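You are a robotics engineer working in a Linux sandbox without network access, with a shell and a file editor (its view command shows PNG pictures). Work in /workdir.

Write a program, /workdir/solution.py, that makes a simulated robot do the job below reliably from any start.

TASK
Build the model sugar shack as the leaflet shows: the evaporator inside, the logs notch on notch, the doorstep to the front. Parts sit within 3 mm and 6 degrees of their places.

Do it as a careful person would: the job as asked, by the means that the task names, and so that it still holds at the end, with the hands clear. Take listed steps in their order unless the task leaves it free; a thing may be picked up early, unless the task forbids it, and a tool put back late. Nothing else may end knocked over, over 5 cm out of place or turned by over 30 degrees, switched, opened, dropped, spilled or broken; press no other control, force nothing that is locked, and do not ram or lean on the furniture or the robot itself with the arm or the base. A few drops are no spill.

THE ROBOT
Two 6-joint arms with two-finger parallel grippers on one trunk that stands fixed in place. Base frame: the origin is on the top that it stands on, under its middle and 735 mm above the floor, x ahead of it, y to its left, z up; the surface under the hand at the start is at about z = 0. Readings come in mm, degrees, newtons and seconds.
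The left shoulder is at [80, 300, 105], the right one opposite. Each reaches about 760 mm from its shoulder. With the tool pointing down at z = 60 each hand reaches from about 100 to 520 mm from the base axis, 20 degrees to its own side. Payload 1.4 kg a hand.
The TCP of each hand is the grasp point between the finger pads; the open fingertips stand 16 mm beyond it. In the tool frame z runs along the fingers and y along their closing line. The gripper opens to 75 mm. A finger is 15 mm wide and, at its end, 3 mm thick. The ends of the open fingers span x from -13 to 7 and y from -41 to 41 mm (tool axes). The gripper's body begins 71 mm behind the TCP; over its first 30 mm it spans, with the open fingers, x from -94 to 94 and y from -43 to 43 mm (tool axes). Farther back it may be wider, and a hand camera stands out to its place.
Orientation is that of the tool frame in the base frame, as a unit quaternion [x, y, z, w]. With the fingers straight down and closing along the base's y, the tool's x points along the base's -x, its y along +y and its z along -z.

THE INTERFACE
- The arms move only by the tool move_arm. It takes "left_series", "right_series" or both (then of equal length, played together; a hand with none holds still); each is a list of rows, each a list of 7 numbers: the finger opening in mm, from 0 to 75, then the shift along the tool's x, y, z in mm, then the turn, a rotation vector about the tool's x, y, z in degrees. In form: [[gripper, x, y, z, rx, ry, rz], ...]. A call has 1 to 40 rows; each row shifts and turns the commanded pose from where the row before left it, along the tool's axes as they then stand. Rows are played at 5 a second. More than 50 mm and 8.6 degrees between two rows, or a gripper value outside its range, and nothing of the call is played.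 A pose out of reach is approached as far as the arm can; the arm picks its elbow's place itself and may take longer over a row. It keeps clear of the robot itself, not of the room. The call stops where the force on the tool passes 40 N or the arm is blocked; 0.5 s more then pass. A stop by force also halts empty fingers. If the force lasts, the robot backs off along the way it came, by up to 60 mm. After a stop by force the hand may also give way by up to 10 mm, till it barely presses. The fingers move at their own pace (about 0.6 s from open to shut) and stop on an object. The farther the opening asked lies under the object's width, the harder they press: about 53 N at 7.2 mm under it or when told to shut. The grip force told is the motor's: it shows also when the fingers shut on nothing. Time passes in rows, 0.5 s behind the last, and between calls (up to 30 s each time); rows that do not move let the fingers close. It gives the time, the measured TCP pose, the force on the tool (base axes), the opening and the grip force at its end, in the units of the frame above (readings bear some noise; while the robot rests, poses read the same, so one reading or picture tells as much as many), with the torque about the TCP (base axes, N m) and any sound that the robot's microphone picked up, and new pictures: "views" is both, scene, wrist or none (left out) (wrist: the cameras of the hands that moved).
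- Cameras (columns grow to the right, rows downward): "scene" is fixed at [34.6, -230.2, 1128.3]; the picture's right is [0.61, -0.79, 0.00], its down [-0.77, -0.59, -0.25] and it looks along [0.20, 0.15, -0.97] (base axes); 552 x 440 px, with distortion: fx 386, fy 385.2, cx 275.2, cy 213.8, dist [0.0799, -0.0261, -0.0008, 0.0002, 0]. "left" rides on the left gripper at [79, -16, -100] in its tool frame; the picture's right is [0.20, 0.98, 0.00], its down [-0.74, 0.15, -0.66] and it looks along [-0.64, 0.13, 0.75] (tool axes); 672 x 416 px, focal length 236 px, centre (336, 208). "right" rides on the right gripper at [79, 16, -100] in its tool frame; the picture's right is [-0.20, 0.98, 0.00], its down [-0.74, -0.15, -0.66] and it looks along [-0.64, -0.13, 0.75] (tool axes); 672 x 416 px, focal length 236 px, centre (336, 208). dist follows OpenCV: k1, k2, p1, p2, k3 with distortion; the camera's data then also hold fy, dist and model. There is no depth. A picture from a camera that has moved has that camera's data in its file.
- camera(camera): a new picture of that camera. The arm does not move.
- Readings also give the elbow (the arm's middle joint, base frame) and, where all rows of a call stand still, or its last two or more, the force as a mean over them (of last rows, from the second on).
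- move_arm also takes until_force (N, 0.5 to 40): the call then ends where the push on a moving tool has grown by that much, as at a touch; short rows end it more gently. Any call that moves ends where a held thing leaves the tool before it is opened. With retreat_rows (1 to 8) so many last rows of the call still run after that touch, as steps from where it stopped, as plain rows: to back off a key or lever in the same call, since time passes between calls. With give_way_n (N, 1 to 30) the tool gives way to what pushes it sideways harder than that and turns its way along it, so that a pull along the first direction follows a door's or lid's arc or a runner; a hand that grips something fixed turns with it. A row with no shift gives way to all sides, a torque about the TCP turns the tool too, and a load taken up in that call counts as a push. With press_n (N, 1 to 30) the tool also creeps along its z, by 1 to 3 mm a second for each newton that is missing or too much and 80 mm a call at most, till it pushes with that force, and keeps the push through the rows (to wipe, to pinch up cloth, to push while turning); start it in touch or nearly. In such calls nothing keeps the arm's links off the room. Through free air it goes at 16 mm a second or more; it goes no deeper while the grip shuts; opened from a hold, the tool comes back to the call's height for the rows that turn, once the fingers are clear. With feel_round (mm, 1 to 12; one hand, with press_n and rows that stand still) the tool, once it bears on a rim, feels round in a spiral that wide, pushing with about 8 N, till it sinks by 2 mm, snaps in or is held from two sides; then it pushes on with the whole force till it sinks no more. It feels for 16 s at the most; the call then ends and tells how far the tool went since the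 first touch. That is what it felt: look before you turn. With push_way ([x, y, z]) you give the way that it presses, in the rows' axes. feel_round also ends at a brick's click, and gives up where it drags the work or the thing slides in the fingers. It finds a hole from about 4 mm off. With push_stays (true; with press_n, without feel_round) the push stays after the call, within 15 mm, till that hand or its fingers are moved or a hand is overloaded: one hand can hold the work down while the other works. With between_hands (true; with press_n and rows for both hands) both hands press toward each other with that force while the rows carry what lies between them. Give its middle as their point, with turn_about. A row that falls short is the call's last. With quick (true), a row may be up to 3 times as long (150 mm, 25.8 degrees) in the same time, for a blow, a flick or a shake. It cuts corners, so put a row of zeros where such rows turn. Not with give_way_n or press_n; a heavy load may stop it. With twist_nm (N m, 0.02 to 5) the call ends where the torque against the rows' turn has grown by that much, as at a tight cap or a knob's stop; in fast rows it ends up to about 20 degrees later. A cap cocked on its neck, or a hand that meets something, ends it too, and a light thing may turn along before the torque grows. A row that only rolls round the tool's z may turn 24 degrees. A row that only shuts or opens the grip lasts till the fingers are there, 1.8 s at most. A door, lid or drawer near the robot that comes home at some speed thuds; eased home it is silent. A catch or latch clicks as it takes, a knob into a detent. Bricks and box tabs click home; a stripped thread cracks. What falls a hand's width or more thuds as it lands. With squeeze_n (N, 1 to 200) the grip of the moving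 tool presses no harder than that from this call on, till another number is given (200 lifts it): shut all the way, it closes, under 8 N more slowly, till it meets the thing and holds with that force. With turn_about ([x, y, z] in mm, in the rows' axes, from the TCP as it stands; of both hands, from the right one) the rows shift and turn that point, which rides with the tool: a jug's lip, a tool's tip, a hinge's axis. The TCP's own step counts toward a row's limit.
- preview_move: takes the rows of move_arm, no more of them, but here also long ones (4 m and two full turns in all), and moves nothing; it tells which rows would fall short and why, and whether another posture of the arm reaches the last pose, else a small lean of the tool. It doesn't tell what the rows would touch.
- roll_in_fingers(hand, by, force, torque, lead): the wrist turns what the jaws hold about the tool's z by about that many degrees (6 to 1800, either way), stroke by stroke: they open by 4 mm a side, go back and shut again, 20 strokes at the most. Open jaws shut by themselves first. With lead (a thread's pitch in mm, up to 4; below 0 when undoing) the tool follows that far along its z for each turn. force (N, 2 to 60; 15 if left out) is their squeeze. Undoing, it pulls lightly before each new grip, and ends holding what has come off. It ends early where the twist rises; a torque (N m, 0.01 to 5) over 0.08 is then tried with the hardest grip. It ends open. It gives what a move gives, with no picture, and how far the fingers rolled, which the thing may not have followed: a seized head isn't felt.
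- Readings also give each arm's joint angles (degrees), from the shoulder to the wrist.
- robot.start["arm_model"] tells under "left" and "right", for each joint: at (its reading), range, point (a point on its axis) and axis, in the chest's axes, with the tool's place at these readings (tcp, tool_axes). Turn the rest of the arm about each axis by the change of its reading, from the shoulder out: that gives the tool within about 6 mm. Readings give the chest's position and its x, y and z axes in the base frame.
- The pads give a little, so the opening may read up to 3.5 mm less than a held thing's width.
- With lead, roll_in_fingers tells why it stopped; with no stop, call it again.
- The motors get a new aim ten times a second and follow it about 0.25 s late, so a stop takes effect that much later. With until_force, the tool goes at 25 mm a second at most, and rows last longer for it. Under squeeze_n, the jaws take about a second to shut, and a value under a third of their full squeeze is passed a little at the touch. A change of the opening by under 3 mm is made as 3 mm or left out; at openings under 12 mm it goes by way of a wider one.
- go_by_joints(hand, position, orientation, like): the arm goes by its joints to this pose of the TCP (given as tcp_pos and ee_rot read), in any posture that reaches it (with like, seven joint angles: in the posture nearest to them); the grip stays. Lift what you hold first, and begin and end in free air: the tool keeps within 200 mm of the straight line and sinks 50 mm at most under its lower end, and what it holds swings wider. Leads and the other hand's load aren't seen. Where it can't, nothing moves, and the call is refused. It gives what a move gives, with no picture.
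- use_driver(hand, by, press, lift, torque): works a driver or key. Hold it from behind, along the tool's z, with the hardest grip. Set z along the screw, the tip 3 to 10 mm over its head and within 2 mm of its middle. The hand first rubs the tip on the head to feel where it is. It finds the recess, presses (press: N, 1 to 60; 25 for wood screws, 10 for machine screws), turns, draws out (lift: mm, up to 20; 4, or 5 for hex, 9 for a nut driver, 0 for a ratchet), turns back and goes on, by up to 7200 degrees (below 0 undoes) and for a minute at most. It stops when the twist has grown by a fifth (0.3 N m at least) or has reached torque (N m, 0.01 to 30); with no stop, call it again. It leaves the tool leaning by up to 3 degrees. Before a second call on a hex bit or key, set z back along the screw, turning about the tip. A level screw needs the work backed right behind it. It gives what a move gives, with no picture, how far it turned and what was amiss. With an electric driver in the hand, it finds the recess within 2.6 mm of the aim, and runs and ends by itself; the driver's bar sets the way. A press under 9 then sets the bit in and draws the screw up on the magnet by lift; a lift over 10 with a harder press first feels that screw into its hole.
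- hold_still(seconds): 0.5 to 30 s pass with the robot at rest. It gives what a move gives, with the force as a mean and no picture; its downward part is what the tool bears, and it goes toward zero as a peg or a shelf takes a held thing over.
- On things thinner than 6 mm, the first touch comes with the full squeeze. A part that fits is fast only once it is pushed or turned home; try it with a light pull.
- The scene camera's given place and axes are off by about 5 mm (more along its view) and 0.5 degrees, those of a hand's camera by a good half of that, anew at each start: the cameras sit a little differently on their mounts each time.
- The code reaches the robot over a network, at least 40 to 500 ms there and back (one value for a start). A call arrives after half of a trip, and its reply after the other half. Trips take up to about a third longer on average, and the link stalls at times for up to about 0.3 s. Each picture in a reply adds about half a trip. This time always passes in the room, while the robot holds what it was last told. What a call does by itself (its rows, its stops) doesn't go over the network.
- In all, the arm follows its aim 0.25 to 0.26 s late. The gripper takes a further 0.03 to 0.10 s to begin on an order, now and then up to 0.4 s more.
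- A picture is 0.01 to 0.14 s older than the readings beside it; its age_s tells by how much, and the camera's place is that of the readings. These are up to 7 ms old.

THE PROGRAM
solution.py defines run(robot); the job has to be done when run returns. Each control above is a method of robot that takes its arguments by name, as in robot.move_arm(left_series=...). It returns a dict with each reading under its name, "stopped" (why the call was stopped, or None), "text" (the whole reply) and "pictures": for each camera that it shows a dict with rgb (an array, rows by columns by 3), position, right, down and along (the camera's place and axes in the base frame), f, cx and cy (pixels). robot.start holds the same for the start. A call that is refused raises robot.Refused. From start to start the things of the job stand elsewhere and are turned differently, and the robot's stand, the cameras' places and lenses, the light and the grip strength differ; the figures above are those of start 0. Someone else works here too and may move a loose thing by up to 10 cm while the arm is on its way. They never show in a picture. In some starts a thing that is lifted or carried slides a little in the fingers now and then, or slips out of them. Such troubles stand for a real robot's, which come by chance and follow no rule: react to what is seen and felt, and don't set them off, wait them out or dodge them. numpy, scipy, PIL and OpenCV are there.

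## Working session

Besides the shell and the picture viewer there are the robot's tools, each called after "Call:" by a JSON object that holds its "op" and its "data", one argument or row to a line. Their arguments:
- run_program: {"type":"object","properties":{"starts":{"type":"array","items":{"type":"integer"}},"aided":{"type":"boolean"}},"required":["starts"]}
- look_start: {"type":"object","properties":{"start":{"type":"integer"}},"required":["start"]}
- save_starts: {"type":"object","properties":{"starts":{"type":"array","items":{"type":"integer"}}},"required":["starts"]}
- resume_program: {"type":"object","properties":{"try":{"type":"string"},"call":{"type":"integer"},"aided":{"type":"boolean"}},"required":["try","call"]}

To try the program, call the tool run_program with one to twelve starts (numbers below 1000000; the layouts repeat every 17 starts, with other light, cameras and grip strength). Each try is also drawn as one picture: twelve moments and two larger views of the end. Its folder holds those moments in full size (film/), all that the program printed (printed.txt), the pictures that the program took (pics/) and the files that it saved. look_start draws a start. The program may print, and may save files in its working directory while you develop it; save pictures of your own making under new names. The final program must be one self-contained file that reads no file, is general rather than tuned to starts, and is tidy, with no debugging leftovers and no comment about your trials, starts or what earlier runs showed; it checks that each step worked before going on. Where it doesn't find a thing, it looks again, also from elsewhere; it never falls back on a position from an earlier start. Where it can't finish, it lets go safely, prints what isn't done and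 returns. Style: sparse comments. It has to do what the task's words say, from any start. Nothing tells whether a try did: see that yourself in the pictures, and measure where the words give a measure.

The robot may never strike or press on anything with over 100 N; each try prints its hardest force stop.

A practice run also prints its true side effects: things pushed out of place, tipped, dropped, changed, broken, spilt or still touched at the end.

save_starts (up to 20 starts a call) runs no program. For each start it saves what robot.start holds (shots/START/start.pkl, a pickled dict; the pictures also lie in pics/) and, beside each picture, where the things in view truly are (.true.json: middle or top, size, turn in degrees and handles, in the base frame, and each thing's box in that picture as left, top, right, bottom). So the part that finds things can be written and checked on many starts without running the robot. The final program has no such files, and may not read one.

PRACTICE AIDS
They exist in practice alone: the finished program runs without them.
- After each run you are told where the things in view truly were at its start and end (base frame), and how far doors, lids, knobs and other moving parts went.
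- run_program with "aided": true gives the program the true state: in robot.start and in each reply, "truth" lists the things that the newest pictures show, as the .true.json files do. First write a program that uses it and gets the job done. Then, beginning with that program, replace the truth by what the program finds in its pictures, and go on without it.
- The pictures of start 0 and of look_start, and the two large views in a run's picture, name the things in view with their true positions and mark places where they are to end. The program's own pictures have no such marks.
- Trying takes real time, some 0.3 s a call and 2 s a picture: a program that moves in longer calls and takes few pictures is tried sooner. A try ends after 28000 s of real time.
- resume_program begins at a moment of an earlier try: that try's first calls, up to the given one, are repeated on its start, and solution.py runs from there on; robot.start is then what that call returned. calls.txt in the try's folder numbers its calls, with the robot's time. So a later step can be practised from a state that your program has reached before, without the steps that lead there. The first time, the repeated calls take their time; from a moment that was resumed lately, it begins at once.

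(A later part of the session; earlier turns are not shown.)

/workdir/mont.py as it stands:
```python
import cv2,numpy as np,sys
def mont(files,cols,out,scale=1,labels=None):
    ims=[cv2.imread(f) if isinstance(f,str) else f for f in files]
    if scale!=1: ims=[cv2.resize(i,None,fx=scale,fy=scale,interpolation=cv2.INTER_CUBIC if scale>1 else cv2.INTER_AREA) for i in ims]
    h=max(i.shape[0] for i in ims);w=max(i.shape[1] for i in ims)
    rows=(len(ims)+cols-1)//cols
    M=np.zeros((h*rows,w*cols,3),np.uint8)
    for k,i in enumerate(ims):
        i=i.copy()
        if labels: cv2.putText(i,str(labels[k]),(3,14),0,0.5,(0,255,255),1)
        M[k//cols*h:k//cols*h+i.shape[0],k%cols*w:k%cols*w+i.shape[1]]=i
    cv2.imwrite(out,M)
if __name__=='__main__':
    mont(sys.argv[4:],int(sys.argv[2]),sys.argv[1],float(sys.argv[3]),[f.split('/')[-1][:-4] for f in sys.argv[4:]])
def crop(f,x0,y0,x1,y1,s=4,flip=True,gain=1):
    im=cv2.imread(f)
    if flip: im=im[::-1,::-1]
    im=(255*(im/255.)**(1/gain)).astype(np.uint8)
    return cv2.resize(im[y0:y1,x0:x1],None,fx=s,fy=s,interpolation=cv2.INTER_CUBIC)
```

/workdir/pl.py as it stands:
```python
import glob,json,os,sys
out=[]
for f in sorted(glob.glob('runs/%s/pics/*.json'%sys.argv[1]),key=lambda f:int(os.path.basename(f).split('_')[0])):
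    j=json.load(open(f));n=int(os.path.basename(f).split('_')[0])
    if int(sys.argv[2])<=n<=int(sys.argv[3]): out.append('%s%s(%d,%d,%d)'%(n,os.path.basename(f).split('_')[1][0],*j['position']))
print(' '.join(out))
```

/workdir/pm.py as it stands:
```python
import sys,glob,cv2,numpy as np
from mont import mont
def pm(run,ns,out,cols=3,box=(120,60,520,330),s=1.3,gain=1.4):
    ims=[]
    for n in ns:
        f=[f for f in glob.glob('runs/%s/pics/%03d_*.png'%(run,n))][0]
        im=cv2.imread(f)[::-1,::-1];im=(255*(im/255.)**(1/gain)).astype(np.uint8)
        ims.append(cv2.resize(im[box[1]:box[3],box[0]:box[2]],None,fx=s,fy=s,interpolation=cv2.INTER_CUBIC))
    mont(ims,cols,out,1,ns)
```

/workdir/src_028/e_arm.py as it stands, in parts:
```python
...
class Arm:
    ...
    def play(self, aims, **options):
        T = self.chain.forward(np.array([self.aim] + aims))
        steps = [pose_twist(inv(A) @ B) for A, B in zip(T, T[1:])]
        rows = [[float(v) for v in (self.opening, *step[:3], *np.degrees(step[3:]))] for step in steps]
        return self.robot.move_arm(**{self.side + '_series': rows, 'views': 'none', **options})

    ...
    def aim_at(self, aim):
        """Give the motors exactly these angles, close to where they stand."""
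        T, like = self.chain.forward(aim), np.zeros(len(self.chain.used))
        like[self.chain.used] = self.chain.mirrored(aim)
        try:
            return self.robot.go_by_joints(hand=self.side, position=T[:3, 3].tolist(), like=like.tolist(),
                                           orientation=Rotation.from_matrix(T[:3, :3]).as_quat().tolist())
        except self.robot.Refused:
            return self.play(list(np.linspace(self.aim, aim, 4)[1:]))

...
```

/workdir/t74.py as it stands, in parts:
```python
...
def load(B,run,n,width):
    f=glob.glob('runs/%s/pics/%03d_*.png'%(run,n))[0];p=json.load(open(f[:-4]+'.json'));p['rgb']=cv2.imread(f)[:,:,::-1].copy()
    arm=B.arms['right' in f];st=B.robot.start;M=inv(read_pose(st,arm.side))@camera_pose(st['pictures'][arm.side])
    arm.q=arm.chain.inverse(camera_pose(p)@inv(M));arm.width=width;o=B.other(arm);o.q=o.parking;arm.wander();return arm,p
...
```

```bash
cd /workdir && python3 pl.py 030_start122 660 790; python3 -c "
from pm import *
import subprocess,re
L=[int(x) for x in re.findall(r'(\d+)[lr]\(',subprocess.check_output(['python3','pl.py','030_start122','680','770']).decode())]
print(L)
pm('030_start122',L[-9:],'/tmp/p.png',3,(170,60,520,330),1.2)
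"; sed -n 1334,1411p runs/030_start122/trace.txt | grep -v "nudge\|travel" | cut -c1-230 | head -50
```

```text
660l(164,312,123) 663l(291,35,197) 666l(291,36,183) 678l(291,36,174) 685l(290,36,195) 692l(89,-82,146) 709l(83,-88,118) 713l(414,175,191) 716l(413,174,178) 730l(415,172,172) 734l(413,173,179) 748l(415,173,173) 751l(413,174,178) 766l(416,172,173) 769l(414,172,179) 783l(415,175,172) 787l(416,176,179)
[685, 692, 709, 713, 716, 730, 734, 748, 751, 766, 769]
STEP 14 gable t813 call 761
 PLAN gable left cost 1.1 at [392. 206.   0.] grasp [-0. 19. 24.] w 18 18.0 tilt 20 spot None cpu 0.0
  grip 38.0 -> 38.0 0
  PIC 886_left.png off 1 mm 0 deg 
  look #124 left call 765 shift [-1.24 -1.91 -1.03 -0.02  0.26 -0.35] lea0.95 gab0.94 + [] - [] ? []
       base shift rel tool [ 2.31  1.75  0.89  0.02 -0.25  0.35]
  grip 8 -> 17 0
  PIC 899_left.png off 3 mm 0 deg 
       held fit m0.92 n151 px0.00 tool-axes shift [-1.37  0.15 -0.56  0.2   0.62 -0.25] belief shift [-1.11  0.08 -0.48  0.16  0.29 -0.15]
       held fit m0.99 n150 px0.00 tool-axes shift [-1.67 -0.02 -1.97  0.07 -0.22 -0.09] belief shift [-1.11  0.08 -0.48  0.16  0.29 -0.15]
       held fit m0.99 n149 px0.00 tool-axes shift [-1.72 -0.03 -1.94  0.11 -0.26 -0.09] belief shift [-1.11  0.08 -0.48  0.16  0.29 -0.15]
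  look #125 left call 779 shift [-1.48  0.89 -3.46 -0.03  0.26 -0.32] lea0.99 gab0.92 + [] - [] ? []
       base shift rel tool [ 2.18 -0.92  3.31  0.02 -0.26  0.33]
 PUT call 779
  PIC 902_left.png off 6 mm 1 deg 
       held fit m0.84 n149 px0.28 tool-axes shift [-0.24 -0.03 -0.86 -0.11  0.07 -0.15] belief shift [0. 0. 0. 0. 0. 0.]
       held fit m0.87 n152 px0.72 tool-axes shift [-0.63 -0.06 -1.69 -0.15 -0.91 -0.08] belief shift [0. 0. 0. 0. 0. 0.]
       held fit m0.87 n150 px0.77 tool-axes shift [-0.19 -0.09 -1.91 -0.29 -0.43 -0.14] belief shift [0. 0. 0. 0. 0. 0.]
  look #126 left call 782 shift [ 0.17  1.64 -3.42  0.52  0.14  0.19] roo0.96 gab0.84 + [] - [] ? []
       base shift rel tool [ 0.04 -2.53  3.4  -0.52 -0.14 -0.18]
  PIC 905_left.png off 2 mm 1 deg 
       held fit m0.85 n149 px0.26 tool-axes shift [-0.23  0.06 -0.93 -0.22  0.03 -0.11] belief shift [0. 0. 0. 0. 0. 0.]
       held fit m0.90 n152 px0.69 tool-axes shift [-0.5  -0.04 -1.73 -0.18 -0.77 -0.06] belief shift [0. 0. 0. 0. 0. 0.]
       held fit m0.89 n148 px0.69 tool-axes shift [-0.19  0.   -1.9  -0.4  -0.44 -0.1 ] belief shift [0. 0. 0. 0. 0. 0.]
  look #127 left call 786 shift [ 0.54 -0.49 -0.57  0.31  0.31 -0.17] roo0.95 + [] - [] ? []
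       base shift rel tool [ 0.06 -0.27  0.31 -0.3  -0.31  0.18]
  felt -1.3 err [-0.18  0.01 -1.38  0.1   0.09  0.05]
  PIC 919_left.png off 1 mm 0 deg 
       held fit m0.84 n147 px0.20 tool-axes shift [-0.27  0.07 -0.74 -0.19  0.12 -0.08] belief shift [0. 0. 0. 0. 0. 0.]
       held fit m0.91 n149 px0.79 tool-axes shift [-0.64 -0.03 -1.85 -0.18 -0.94 -0.02] belief shift [0. 0. 0. 0. 0. 0.]
       held fit m0.91 n147 px0.78 tool-axes shift [-0.31 -0.03 -2.   -0.34 -0.58 -0.06] belief shift [0. 0. 0. 0. 0. 0.]
  look #128 left call 798 shift [ 0.76 -0.56 -0.42  0.13 -0.04 -0.09]  + [] - [] ? []
       base shift rel tool [-0.82  0.25  0.49 -0.13  0.04  0.09]
  LOWER True err [ 0.58 -0.54 -1.63] [-1.79  0.24  0.05 -0.04]
  grip 36 -> 36.0 0
  PIC 928_left.png off 2 mm 0 deg 
  look #129 left call 807 shift [-0.13  0.21 -0.01  0.03  0.07  0.02] roo0.94 + [] - [] ? []
       base shift rel tool [ 0.29 -0.27 -0.06 -0.03 -0.06 -0.02]
  CHECK True m0.91 s0.497 n213 share 1.0 [ 0.36  0.33  0.14 -0.06  0.01  0.02]
  CHECK True m0.90 s0.489 n216 share 1.0 [ 0.37  0.36  0.27 -0.17 -0.05  0.03]
  CHECK True m0.90 s0.489 n218 share 1.0 [ 0.36  0.36  0.26 -0.15 -0.03  0.02]
  SEATS 11:0.4,-0.2,-0.4 12:0.7,-0.3,-0.3 13:1.1,-0.8,-0.5 14:0.3,0.2,0.1
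```

View /tmp/p.png

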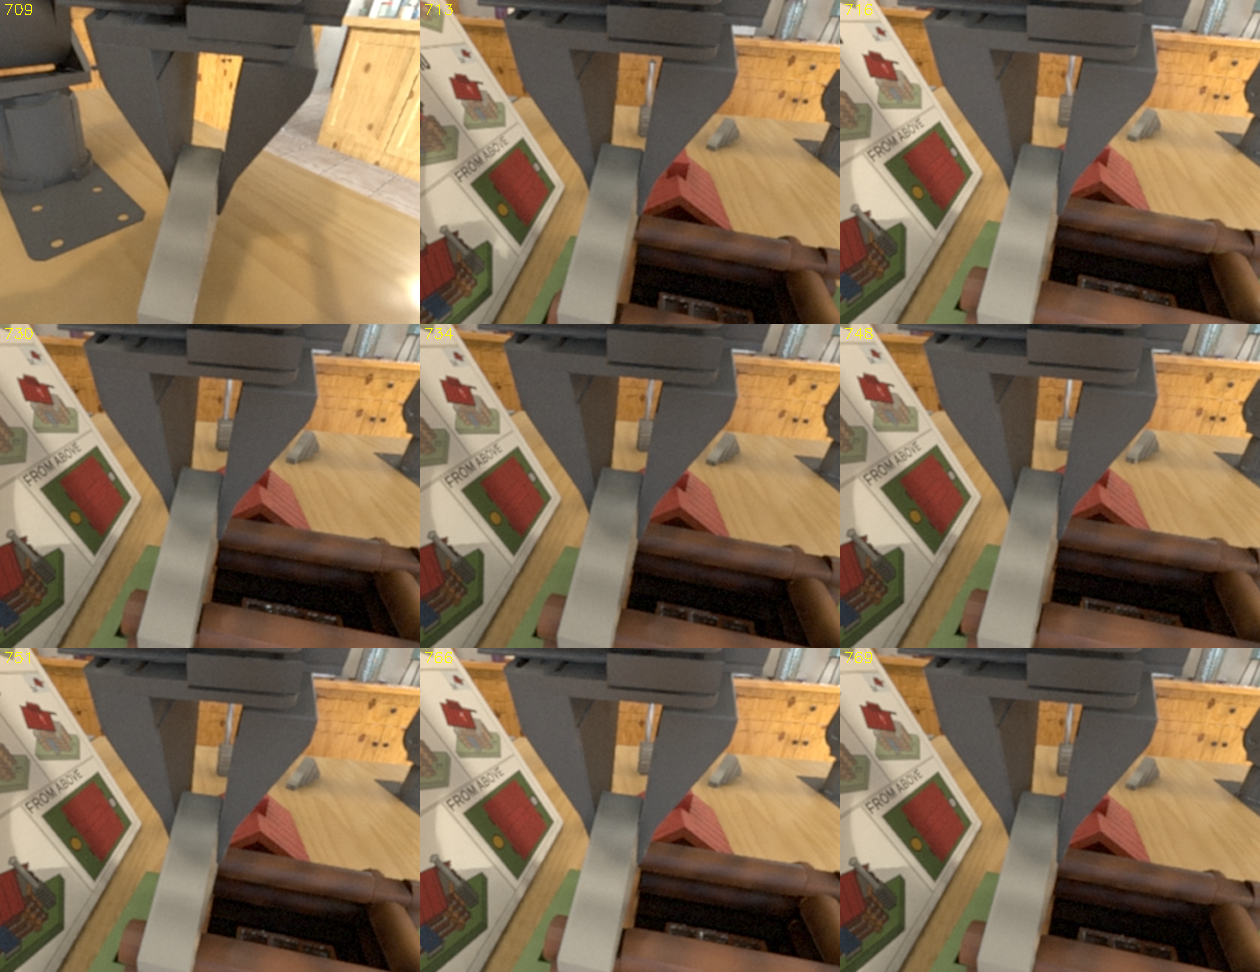

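```bash
cd /workdir && n=$(grep -n "PIC 692" runs/030_start122/trace.txt | cut -d: -f1); sed -n "$((n-4)),1333p" runs/030_start122/trace.txt | grep -v "nudge\|travel\|base shift" | cut -c1-200 | head -120
```

```text
 PLAN gable left cost 0.7 at [  21. -158.   -0.] grasp [-0.  1. 32.] w 18 18.0 tilt 20 spot None cpu 0.1
  grip 29.0 -> 29.0 0
  PIC 692_left.png off 10 mm 0 deg 
  look #101 left call 602 shift [ 5.59  6.1   4.86 -0.05  0.04 -0.24] gab0.90 + [] - [] ? []
  grip 8 -> 17 0
  PIC 709_left.png off 7 mm 1 deg 
       held fit m0.89 n176 px0.00 tool-axes shift [ 0.3   0.15 -1.12 -0.22 -0.31 -0.42] belief shift [ 0.21  0.11 -0.87 -0.18 -0.16 -0.33]
       held fit m0.86 n172 px0.00 tool-axes shift [-0.26  0.08 -1.55 -0.21 -1.59 -0.22] belief shift [ 0.21  0.11 -0.87 -0.18 -0.16 -0.33]
       held fit m0.87 n174 px0.00 tool-axes shift [-0.26  0.12 -1.6  -0.29 -1.63 -0.26] belief shift [ 0.21  0.11 -0.87 -0.18 -0.16 -0.33]
  look #102 left call 617 shift [ 0.44  1.26 -7.09  0.86 -0.29 -0.43] gab0.89 + [] - [] ? []
 PUT call 617
  PIC 713_left.png off 4 mm 1 deg 
       held fit m0.91 n171 px0.18 tool-axes shift [ 0.27 -0.08 -0.55  0.1  -0.18 -0.03] belief shift [0. 0. 0. 0. 0. 0.]
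       held fit m0.91 n171 px0.26 tool-axes shift [ 0.1  -0.09 -0.86  0.06 -0.68  0.01] belief shift [0. 0. 0. 0. 0. 0.]
       held fit m0.91 n171 px0.27 tool-axes shift [ 0.08 -0.12 -0.88  0.08 -0.73  0.04] belief shift [0. 0. 0. 0. 0. 0.]
  look #103 left call 621 shift [ 1.48 -0.08 -1.72  0.03 -0.31 -0.23] lea1.00 roo0.98 gab0.85 chi0.94 + [] - [] ? []
  PIC 716_left.png off 4 mm 1 deg 
       held fit m0.91 n172 px0.20 tool-axes shift [ 0.31 -0.12 -0.57  0.11 -0.14  0.02] belief shift [0. 0. 0. 0. 0. 0.]
       held fit m0.90 n171 px0.28 tool-axes shift [ 0.21 -0.13 -0.91  0.06 -0.52  0.03] belief shift [0. 0. 0. 0. 0. 0.]
       held fit m0.90 n172 px0.30 tool-axes shift [ 0.19 -0.19 -0.96  0.11 -0.58  0.08] belief shift [0. 0. 0. 0. 0. 0.]
  look #104 left call 624 shift [-0.86  0.93 -4.08  0.6   0.57 -0.01] lea1.00 roo1.00 gab0.80 chi0.82 + [] - [] ? []
  felt -0.1 err [ 0.44  0.31 -0.14  0.06 -0.1   0.05]
  PIC 730_left.png off 2 mm 0 deg 
       held fit m0.87 n171 px0.20 tool-axes shift [ 0.28 -0.06 -0.5   0.03 -0.18  0.05] belief shift [0. 0. 0. 0. 0. 0.]
       held fit m0.88 n171 px0.28 tool-axes shift [ 0.11 -0.05 -0.9  -0.04 -0.7   0.05] belief shift [0. 0. 0. 0. 0. 0.]
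       held fit m0.88 n171 px0.30 tool-axes shift [ 0.07 -0.11 -0.96 -0.03 -0.82  0.14] belief shift [0. 0. 0. 0. 0. 0.]
  look #105 left call 635 shift [-0.57 -1.76  2.52  0.04 -0.22 -0.31] lea1.00 roo1.00 gab0.84 chi0.95 + [] - [] ? []
  LOWER False err [-0.09 -1.48  2.55] [ 2.39  0.09 -0.32 -0.26]
  PIC 734_left.png off 3 mm 1 deg 
       held fit m0.89 n172 px0.20 tool-axes shift [ 0.29 -0.09 -0.57  0.08 -0.16  0.03] belief shift [0. 0. 0. 0. 0. 0.]
       held fit m0.89 n171 px0.29 tool-axes shift [ 0.16 -0.1  -0.92  0.04 -0.6   0.04] belief shift [0. 0. 0. 0. 0. 0.]
       held fit m0.90 n171 px0.30 tool-axes shift [ 0.12 -0.15 -0.97  0.08 -0.71  0.1 ] belief shift [0. 0. 0. 0. 0. 0.]
  look #106 left call 638 shift [-2.06 -0.79 -3.52  0.52  0.54 -0.33] lea1.00 roo0.99 gab0.84 chi0.95 + [] - [] ? []
  felt 0.9 err [ 0.47 -0.13  0.74 -0.15 -0.2   0.05]
  PIC 748_left.png off 2 mm 1 deg 
       held fit m0.88 n171 px0.21 tool-axes shift [ 0.28 -0.14 -0.56  0.06 -0.18  0.1 ] belief shift [0. 0. 0. 0. 0. 0.]
       held fit m0.89 n171 px0.27 tool-axes shift [ 0.12 -0.13 -0.89  0.04 -0.67  0.08] belief shift [0. 0. 0. 0. 0. 0.]
       held fit m0.90 n171 px0.31 tool-axes shift [ 0.07 -0.23 -0.97  0.1  -0.83  0.19] belief shift [0. 0. 0. 0. 0. 0.]
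  look #107 left call 650 shift [-0.67 -0.87  2.1   0.52  0.12 -0.31] lea1.00 roo0.99 chi0.91 + [] - [] ? []
  LOWER False err [-0.17 -1.    3.2 ] [ 2.84  0.36 -0.09 -0.26]
  PIC 751_left.png off 3 mm 1 deg 
       held fit m0.90 n172 px0.20 tool-axes shift [ 0.29 -0.09 -0.58  0.04 -0.19  0.02] belief shift [0. 0. 0. 0. 0. 0.]
       held fit m0.90 n172 px0.29 tool-axes shift [ 0.1  -0.09 -0.96  0.   -0.75  0.03] belief shift [0. 0. 0. 0. 0. 0.]
       held fit m0.90 n172 px0.31 tool-axes shift [ 0.08 -0.13 -1.04 -0.02 -0.85  0.09] belief shift [0. 0. 0. 0. 0. 0.]
  look #108 left call 653 shift [-1.7  -0.23 -2.57  0.44  0.16 -0.32] lea1.00 roo0.96 gab0.84 chi0.90 + [] - [] ? []
  felt -0.9 err [ 0.48 -0.29 -0.94 -0.03  0.08  0.03]
  PIC 766_left.png off 5 mm 1 deg 
       held fit m0.93 n174 px0.18 tool-axes shift [ 0.29  0.02 -0.57 -0.17 -0.15  0.01] belief shift [0. 0. 0. 0. 0. 0.]
       held fit m0.93 n174 px0.25 tool-axes shift [ 0.13  0.01 -0.88 -0.15 -0.62  0.01] belief shift [0. 0. 0. 0. 0. 0.]
       held fit m0.93 n175 px0.28 tool-axes shift [ 0.13  0.02 -0.96 -0.26 -0.68  0.05] belief shift [0. 0. 0. 0. 0. 0.]
  look #109 left call 666 shift [ 0.51 -0.25  3.41  0.2  -0.78 -0.03] lea1.00 roo0.99 chi0.83 + [] - [] ? []
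  LOWER False err [ 1.02 -0.56  2.81] [ 2.47  0.17 -0.7   0.  ]
  PIC 769_left.png off 4 mm 1 deg 
       held fit m0.90 n172 px0.21 tool-axes shift [ 0.28 -0.16 -0.57  0.08 -0.17  0.11] belief shift [0. 0. 0. 0. 0. 0.]
       held fit m0.91 n171 px0.27 tool-axes shift [ 0.14 -0.14 -0.91  0.04 -0.62  0.09] belief shift [0. 0. 0. 0. 0. 0.]
       held fit m0.90 n171 px0.30 tool-axes shift [ 0.04 -0.21 -0.97  0.06 -0.86  0.21] belief shift [0. 0. 0. 0. 0. 0.]
  look #110 left call 669 shift [-1.24  0.19 -4.14  0.67  0.6  -0.15] lea1.00 roo1.00 gab0.82 chi0.85 + [] - [] ? []
  felt 0.7 err [ 0.16 -0.19  0.58 -0.12 -0.13  0.1 ]
  PIC 783_left.png off 1 mm 0 deg 
       held fit m0.91 n171 px0.21 tool-axes shift [ 0.27 -0.11 -0.51  0.06 -0.18  0.1 ] belief shift [0. 0. 0. 0. 0. 0.]
       held fit m0.91 n171 px0.28 tool-axes shift [ 0.11 -0.11 -0.89  0.03 -0.68  0.09] belief shift [0. 0. 0. 0. 0. 0.]
       held fit m0.90 n171 px0.31 tool-axes shift [ 0.04 -0.19 -0.97  0.06 -0.86  0.2 ] belief shift [0. 0. 0. 0. 0. 0.]
  look #111 left call 677 shift [-0.7  -1.16  2.5   0.32 -0.21 -0.16] lea1.00 roo0.95 gab0.86 chi0.91 + [] - [] ? []
  LOWER False err [-0.54 -1.36  3.34] [ 3.08  0.19 -0.34 -0.06]
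  PIC 787_left.png off 4 mm 1 deg 
       held fit m0.91 n172 px0.18 tool-axes shift [ 0.32 -0.07 -0.57 -0.01 -0.12 -0.02] belief shift [0. 0. 0. 0. 0. 0.]
       held fit m0.91 n171 px0.26 tool-axes shift [ 0.18 -0.08 -0.91 -0.03 -0.6   0.01] belief shift [0. 0. 0. 0. 0. 0.]
       held fit m0.91 n172 px0.29 tool-axes shift [ 0.17 -0.12 -0.99 -0.06 -0.68  0.06] belief shift [0. 0. 0. 0. 0. 0.]
  look #112 left call 680 shift [-1.1   0.64 -4.57  0.7   0.64 -0.21] lea1.00 roo0.99 chi0.90 + [] - [] ? []
  felt 1.3 err [-0.33 -0.06  1.13 -0.14 -0.11  0.05]
  PIC 801_left.png off 0 mm 1 deg 
       held fit m0.89 n174 px0.13 tool-axes shift [ 0.23  0.03 -0.55 -0.13 -0.16 -0.03] belief shift [0. 0. 0. 0. 0. 0.]
       held fit m0.90 n173 px0.22 tool-axes shift [ 0.03  0.01 -0.88 -0.13 -0.71 -0.01] belief shift [0. 0. 0. 0. 0. 0.]
       held fit m0.90 n175 px0.26 tool-axes shift [ 0.08  0.02 -0.96 -0.24 -0.7   0.02] belief shift [0. 0. 0. 0. 0. 0.]
  look #113 left call 689 shift [ 1.31  0.59  1.4   0.44 -0.3   0.  ] roo0.99 + [] - [] ? []
  LOWER False err [0.99 0.52 2.92] [ 2.54  0.29 -0.42  0.05]
  PIC 804_left.png off 5 mm 1 deg 
       held fit m0.87 n171 px0.19 tool-axes shift [ 0.31 -0.02 -0.56 -0.11 -0.15  0.01] belief shift [0. 0. 0. 0. 0. 0.]
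       held fit m0.86 n172 px0.27 tool-axes shift [ 0.17 -0.04 -0.88 -0.11 -0.61  0.02] belief shift [0. 0. 0. 0. 0. 0.]
       held fit m0.86 n172 px0.29 tool-axes shift [ 0.14 -0.04 -0.97 -0.21 -0.72  0.08] belief shift [0. 0. 0. 0. 0. 0.]
  look #114 left call 692 shift [-0.05  1.6  -4.03  0.77  0.39  0.17] roo1.00 gab0.89 + [] - [] ? []
  felt -0.1 err [-0.12 -0.16 -0.16 -0.08 -0.   -0.05]
  PIC 816_left.png off 3 mm 0 deg 
       held fit m0.90 n171 px0.21 tool-axes shift [ 0.25 -0.19 -0.55  0.09 -0.17  0.16] belief shift [0. 0. 0. 0. 0. 0.]
       held fit m0.90 n171 px0.26 tool-axes shift [ 0.13 -0.16 -0.87  0.06 -0.56  0.13] belief shift [0. 0. 0. 0. 0. 0.]
       held fit m0.90 n171 px0.30 tool-axes shift [ 0.06 -0.28 -0.92  0.15 -0.73  0.25] belief shift [0. 0. 0. 0. 0. 0.]
  look #115 left call 706 shift [ 1.17  0.68  3.3   0.26 -0.34  0.09] lea1.00 roo0.99 chi0.85 + [] - [] ? []
  LOWER False err [1.07 0.54 3.41] [ 3.15  0.18 -0.34  0.04]
  PIC 819_left.png off 4 mm 1 deg 
       held fit m0.90 n172 px0.21 tool-axes shift [ 0.28 -0.21 -0.56  0.11 -0.13  0.14] belief shift [0. 0. 0. 0. 0. 0.]
       held fit m0.90 n172 px0.25 tool-axes shift [ 0.17 -0.18 -0.83  0.09 -0.51  0.11] belief shift [0. 0. 0. 0. 0. 0.]
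       held fit m0.90 n172 px0.29 tool-axes shift [ 0.1  -0.26 -0.91  0.11 -0.71  0.22] belief shift [0. 0. 0. 0. 0. 0.]
  look #116 left call 709 shift [-1.36  2.01 -5.04  0.86  0.76  0.07] lea1.00 roo0.99 chi0.87 + [] - [] ? []
  felt -0.8 err [ 0.51 -0.03 -0.91  0.08  0.01  0.03]
  PIC 830_left.png off 3 mm 0 deg 
       held fit m0.88 n171 px0.19 tool-axes shift [ 0.26 -0.06 -0.56 -0.07 -0.18  0.1 ] belief shift [0. 0. 0. 0. 0. 0.]
       held fit m0.90 n171 px0.26 tool-axes shift [ 0.09 -0.05 -0.89 -0.09 -0.69  0.08] belief shift [0. 0. 0. 0. 0. 0.]
       held fit m0.90 n171 px0.29 tool-axes shift [ 0.04 -0.06 -0.97 -0.17 -0.83  0.15] belief shift [0. 0. 0. 0. 0. 0.]
  look #117 left call 722 shift [-0.34  0.12  3.97 -0.   -0.35 -0.04] lea1.00 roo1.00 chi0.90 + [] - [] ? []
  LOWER False err [0.2  0.09 3.24] [ 3.07  0.08 -0.35 -0.01]
  PIC 833_left.png off 4 mm 1 deg 
       held fit m0.90 n173 px0.19 tool-axes shift [ 0.29 -0.08 -0.56 -0.08 -0.14  0.07] belief shift [0. 0. 0. 0. 0. 0.]
       held fit m0.91 n172 px0.25 tool-axes shift [ 0.14 -0.09 -0.87 -0.06 -0.61  0.05] belief shift [0. 0. 0. 0. 0. 0.]
       held fit m0.89 n172 px0.28 tool-axes shift [ 0.12 -0.11 -0.95 -0.13 -0.71  0.12] belief shift [0. 0. 0. 0. 0. 0.]
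  look #118 left call 725 shift [-1.22  0.42 -5.31  0.72  0.92 -0.04] lea1.00 roo0.97 chi0.83 + [] - [] ? []
  felt 0.1 err [ 0.55 -0.31 -0.02 -0.08 -0.18 -0.15]
  PIC 849_left.png off 2 mm 0 deg 
       held fit m0.92 n172 px0.14 tool-axes shift [ 0.23 -0.04 -0.51 -0.08 -0.14  0.05] belief shift [0. 0. 0. 0. 0. 0.]
       held fit m0.92 n172 px0.20 tool-axes shift [ 0.1  -0.05 -0.79 -0.08 -0.55  0.04] belief shift [0. 0. 0. 0. 0. 0.]
       held fit m0.93 n171 px0.24 tool-axes shift [ 0.08 -0.07 -0.87 -0.14 -0.63  0.1 ] belief shift [0. 0. 0. 0. 0. 0.]
  look #119 left call 733 shift [-1.63 -1.54  3.32  0.26 -0.19 -0.31] lea1.00 roo0.96 chi0.84 + [] - [] ? []
  LOWER False err [-1.07 -1.84  3.56] [ 3.3   0.18 -0.37 -0.46]
 TROUBLE the gable does not go into its place call 737
 PUT call 737
  PIC 856_left.png off 2 mm 1 deg 
       held fit m0.98 n171 px0.16 tool-axes shift [ 0.15  0.02 -0.22  0.12 -0.16 -0.05] belief shift [0. 0. 0. 0. 0. 0.]
  look #120 left call 740 shift [ 0.5  -0.37 -4.1   0.03  0.44 -0.24] lea0.97 + [] - [] ? []
  felt -0.3 err [ 0.3  -0.29 -0.35 -0.04  0.01 -0.03]
  grip 36 -> 36.0 0
  PIC 873_left.png off 2 mm 1 deg 
```

```bash
cd /workdir && python3 -c "
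from pm import *
pm('030_start113',[683,714,725,728,734,756],'/tmp/p.png',2,(70,20,600,400),1.1)
"; sed -n 628,668p runs/030_start113/calls.txt | tr '\n' ';' | sed 's/go_by_joints/J/g; s/move_arm/M/g'; grep -n "PIC 683" -B3 -A40 runs/030_start113/trace.txt | grep -v "nudge\|base shift"| cut -c1-200 | head -30
```

```text
628 997.8 s M;629 998.8 s J;630 999.9 s M;631 1000.8 s M;632 1002.5 s M;633 1004.0 s M;634 1005.5 s M;635 1007.0 s M;636 1008.6 s M;637 1010.1 s M;638 1011.6 s M;639 1013.1 s M;640 1014.4 s M;641 1015.8 s M;642 1017.3 s M;643 1018.8 s M;644 1020.3 s M;645 1021.9 s M;646 1022.8 s J;647 1029.1 s M;648 1030.0 s J;649 1031.3 s M;650 1032.2 s M;651 1042.9 s M;652 1044.2 s M;653 1045.1 s J;654 1046.0 s M;655 1049.5 s M;656 1050.5 s J;657 1051.4 s M;658 1055.1 s M;659 1056.0 s J;660 1056.9 s M;661 1066.0 s M;662 1067.0 s J;663 1067.9 s M;664 1075.6 s M;665 1084.8 s M;666 1089.1 s M;667 1090.6 s M;668 1091.5 s M;965-  travel left t607 4 to [166. 273.  53.] q [ 43. -14. 140.  70. 101. -27.] err [ 0.26 -0.32  0.41]
966-  grip 38.0 -> 38.0 0
967:  PIC 683_left.png off 4 mm 0 deg 
968-  look #105 left call 553 shift [-1.02  1.04 -3.49  0.08 -0.1   0.11] lea0.93 lon0.94 + [] - [] ? []
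969- TROUBLE the long log is not where it was call 553
970- SEARCH ['long log']
971-  PIC 714_left.png off 0 mm 0 deg 
972-  look #106 left call 554 shift [ 0.11 -0.05  0.15 -0.26  0.16 -0.05] roo0.97 cup0.89 bar1.00 gab1.00 gab0.94 chi0.97 lon0.98 + [] - [] ? []
974- searched; missing [] t609 [('lea', 507, 79), ('lon', 377, 56), ('bas', 344, 65), ('lon', 376, 55), ('sho', 334, 7), ('sho', 351, 114), ('sho', 351, 114), ('roo', 412, -146), ('cup', 469, -442), (
975-STEP 13 long log t609 call 554
976-  PIC 718_left.png off 0 mm 0 deg 
977-  look #107 left call 555 shift [-0.49  0.51 -0.17 -0.02  0.22 -0.14] cup1.00 gab1.00 chi0.93 + [] - [] ? []
978-  PIC 722_left.png off 0 mm 0 deg 
979-  look #108 left call 556 shift [ 0.43 -0.03  0.26 -0.2  -0.08  0.18] chi0.97 + [] - [] ? []
980- INSPECTED long log [158. 310.] roll 0 looks 2 chances [0, 0, 0, 0, 0, 0, 0, 0, 1, 2, 3, 4, 4, 4, 4, 4, 4, 4, 45, 4, 4, 4, 4, 3, 2, 1, 0, 0, 0, 0, 0, 0, 0, 0, 0, 0] true []
981- TROUBLE no hand can bring the long log to its place call 556
982-STEP 13 long log t610 call 556
983- TROUBLE no hand can bring the long log to its place call 556
984-STEP 13 long log t610 call 556
985- TROUBLE no hand can bring the long log to its place call 556
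986-STEP 13 long log t610 call 556
987- TROUBLE no hand can bring the long log to its place call 556
988-STEP 13 long log t610 call 556
989- TROUBLE no hand can bring the long log to its place call 556
990-STEP 13 long log t610 call 556
991- TROUBLE no hand can bring the long log to its place call 556
992-STEP 13 long log t610 call 556
993- TROUBLE no hand can bring the long log to its place call 556
994-STEP 13 long log t610 call 556
995- TROUBLE no hand can bring the long log to its place call 556
```

View /tmp/p.png

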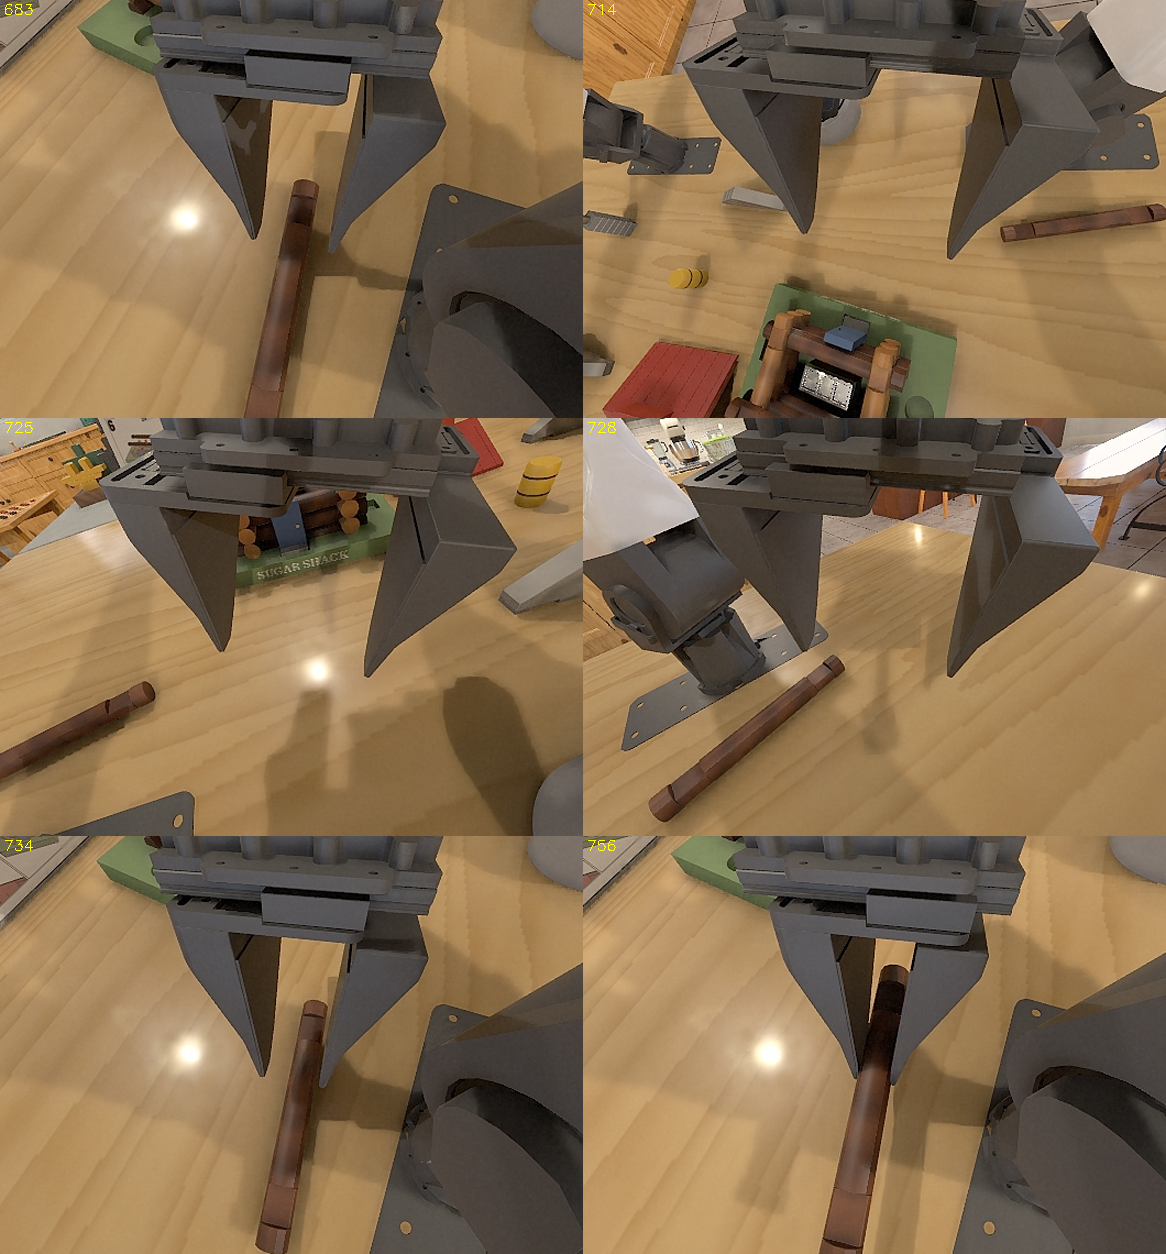

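```bash
cd /workdir && cat > t86.py <<'E'
import glob,json,os,sys
from pm import pm
out=[]
for run in sys.argv[1:]:
    F=sorted(glob.glob('runs/%s/pics/*.json'%run),key=lambda f:int(os.path.basename(f).split('_')[0]))[3:]
    Z=[json.load(open(f))['position'] for f in F];N=[int(os.path.basename(f).split('_')[0]) for f in F]
    L=[(N[i],[round(v) for v in Z[i]]) for i in range(len(F)-3) if Z[i][2]<200 and Z[i+1][2]>275]
    print(run,L)
E
python3 t86.py 030_start120 030_start121 030_start122 030_start115 030_start117
```

```text
030_start120 [(414, [218, 503, 140]), (688, [397, 221, 196]), (832, [114, 20, 145]), (840, [110, 21, 155])]
030_start121 [(805, [183, -159, 164]), (922, [196, 114, 154])]
030_start122 [(877, [335, 207, 180])]
030_start115 [(212, [73, -61, 144])]
030_start117 []
```

```bash
cd /workdir && python3 pl.py 030_start120 400 430; python3 pl.py 030_start120 680 900;  python3 pl.py 030_start120 1040 1130; python3 - <<'E'
import glob,cv2,numpy as np
from mont import mont
ims=[];L=[('120',414),('120',688),('120',832),('120',840),('121',805),('122',877)]
for r,n in L:
    im=cv2.imread(glob.glob('runs/030_start%s/pics/%03d_*.png'%(r,n))[0])[::-1,::-1];ims.append((255*(im/255.)**(1/1.3)).astype(np.uint8))
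mont(ims,2,'/tmp/p.png',1,['%s/%d'%l for l in L])
E
```

```text
403l(308,40,146) 410l(308,41,170) 414l(218,503,140) 419l(159,554,329) 422l(361,474,400) 425l(180,97,337) 428l(225,97,353)
683l(403,234,177) 688l(397,220,195) 692l(343,122,327) 697l(438,125,237) 707l(439,126,238) 710l(447,126,232) 714l(446,128,224) 729l(445,127,215) 736l(446,127,239) 740l(154,286,146) 752l(153,285,145) 755l(341,172,204) 760l(341,172,193) 772l(342,173,182) 780l(341,172,205) 787r(611,-209,189) 792r(551,-340,147) 804r(567,-340,126) 809r(144,46,130) 826r(145,48,156) 832l(114,19,145) 836l(223,-2,393) 840l(110,20,154) 845l(267,16,370) 851r(121,51,118) 864r(121,51,98) 867r(288,68,177) 871r(289,67,162) 879r(289,69,153) 888r(290,69,202) 893r(144,-310,173)
1041l(367,247,217) 1056l(367,247,206) 1064l(367,247,236) 1071r(369,-259,149) 1083r(370,-259,144) 1087r(200,-52,150) 1102r(200,-51,159) 1111l(260,134,101) 1124l(260,134,90) 1127l(368,238,224) 1129l(368,239,217)
```

View /tmp/p.png

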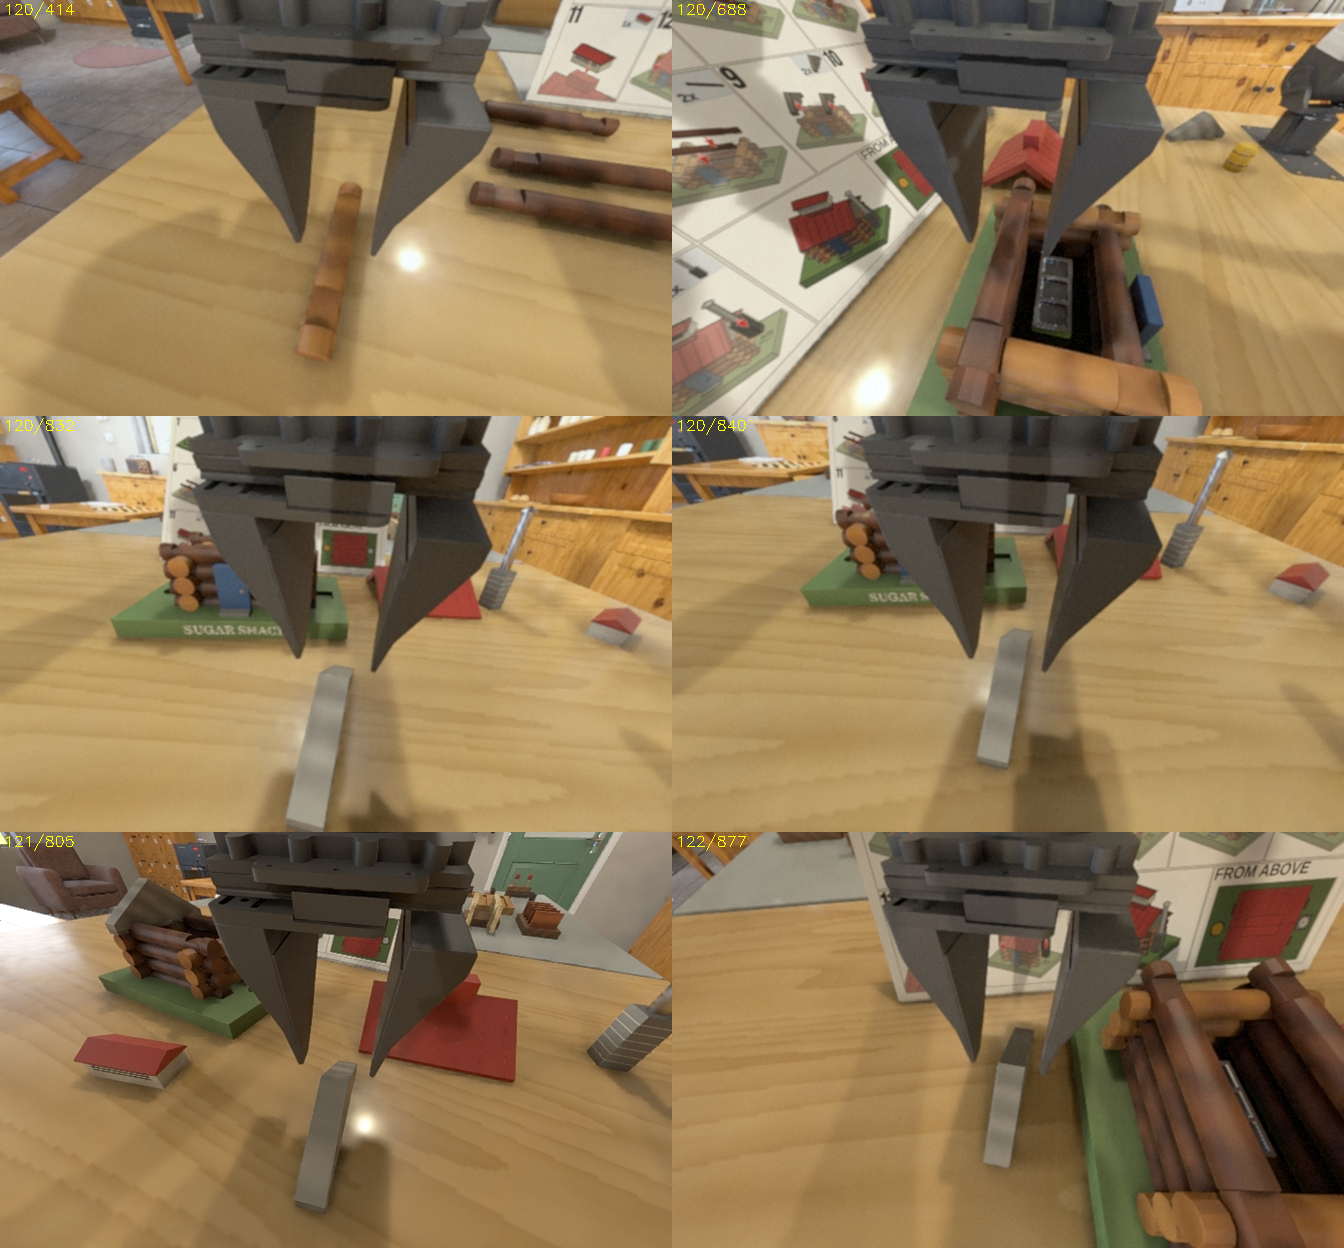

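Call:
{"op": "save_starts", "data": {
  "starts": [121]
}}

```text
shots/121: start.pkl, pics/000_scene.true.json, pics/000_right.true.json, pics/000_left.true.json
```

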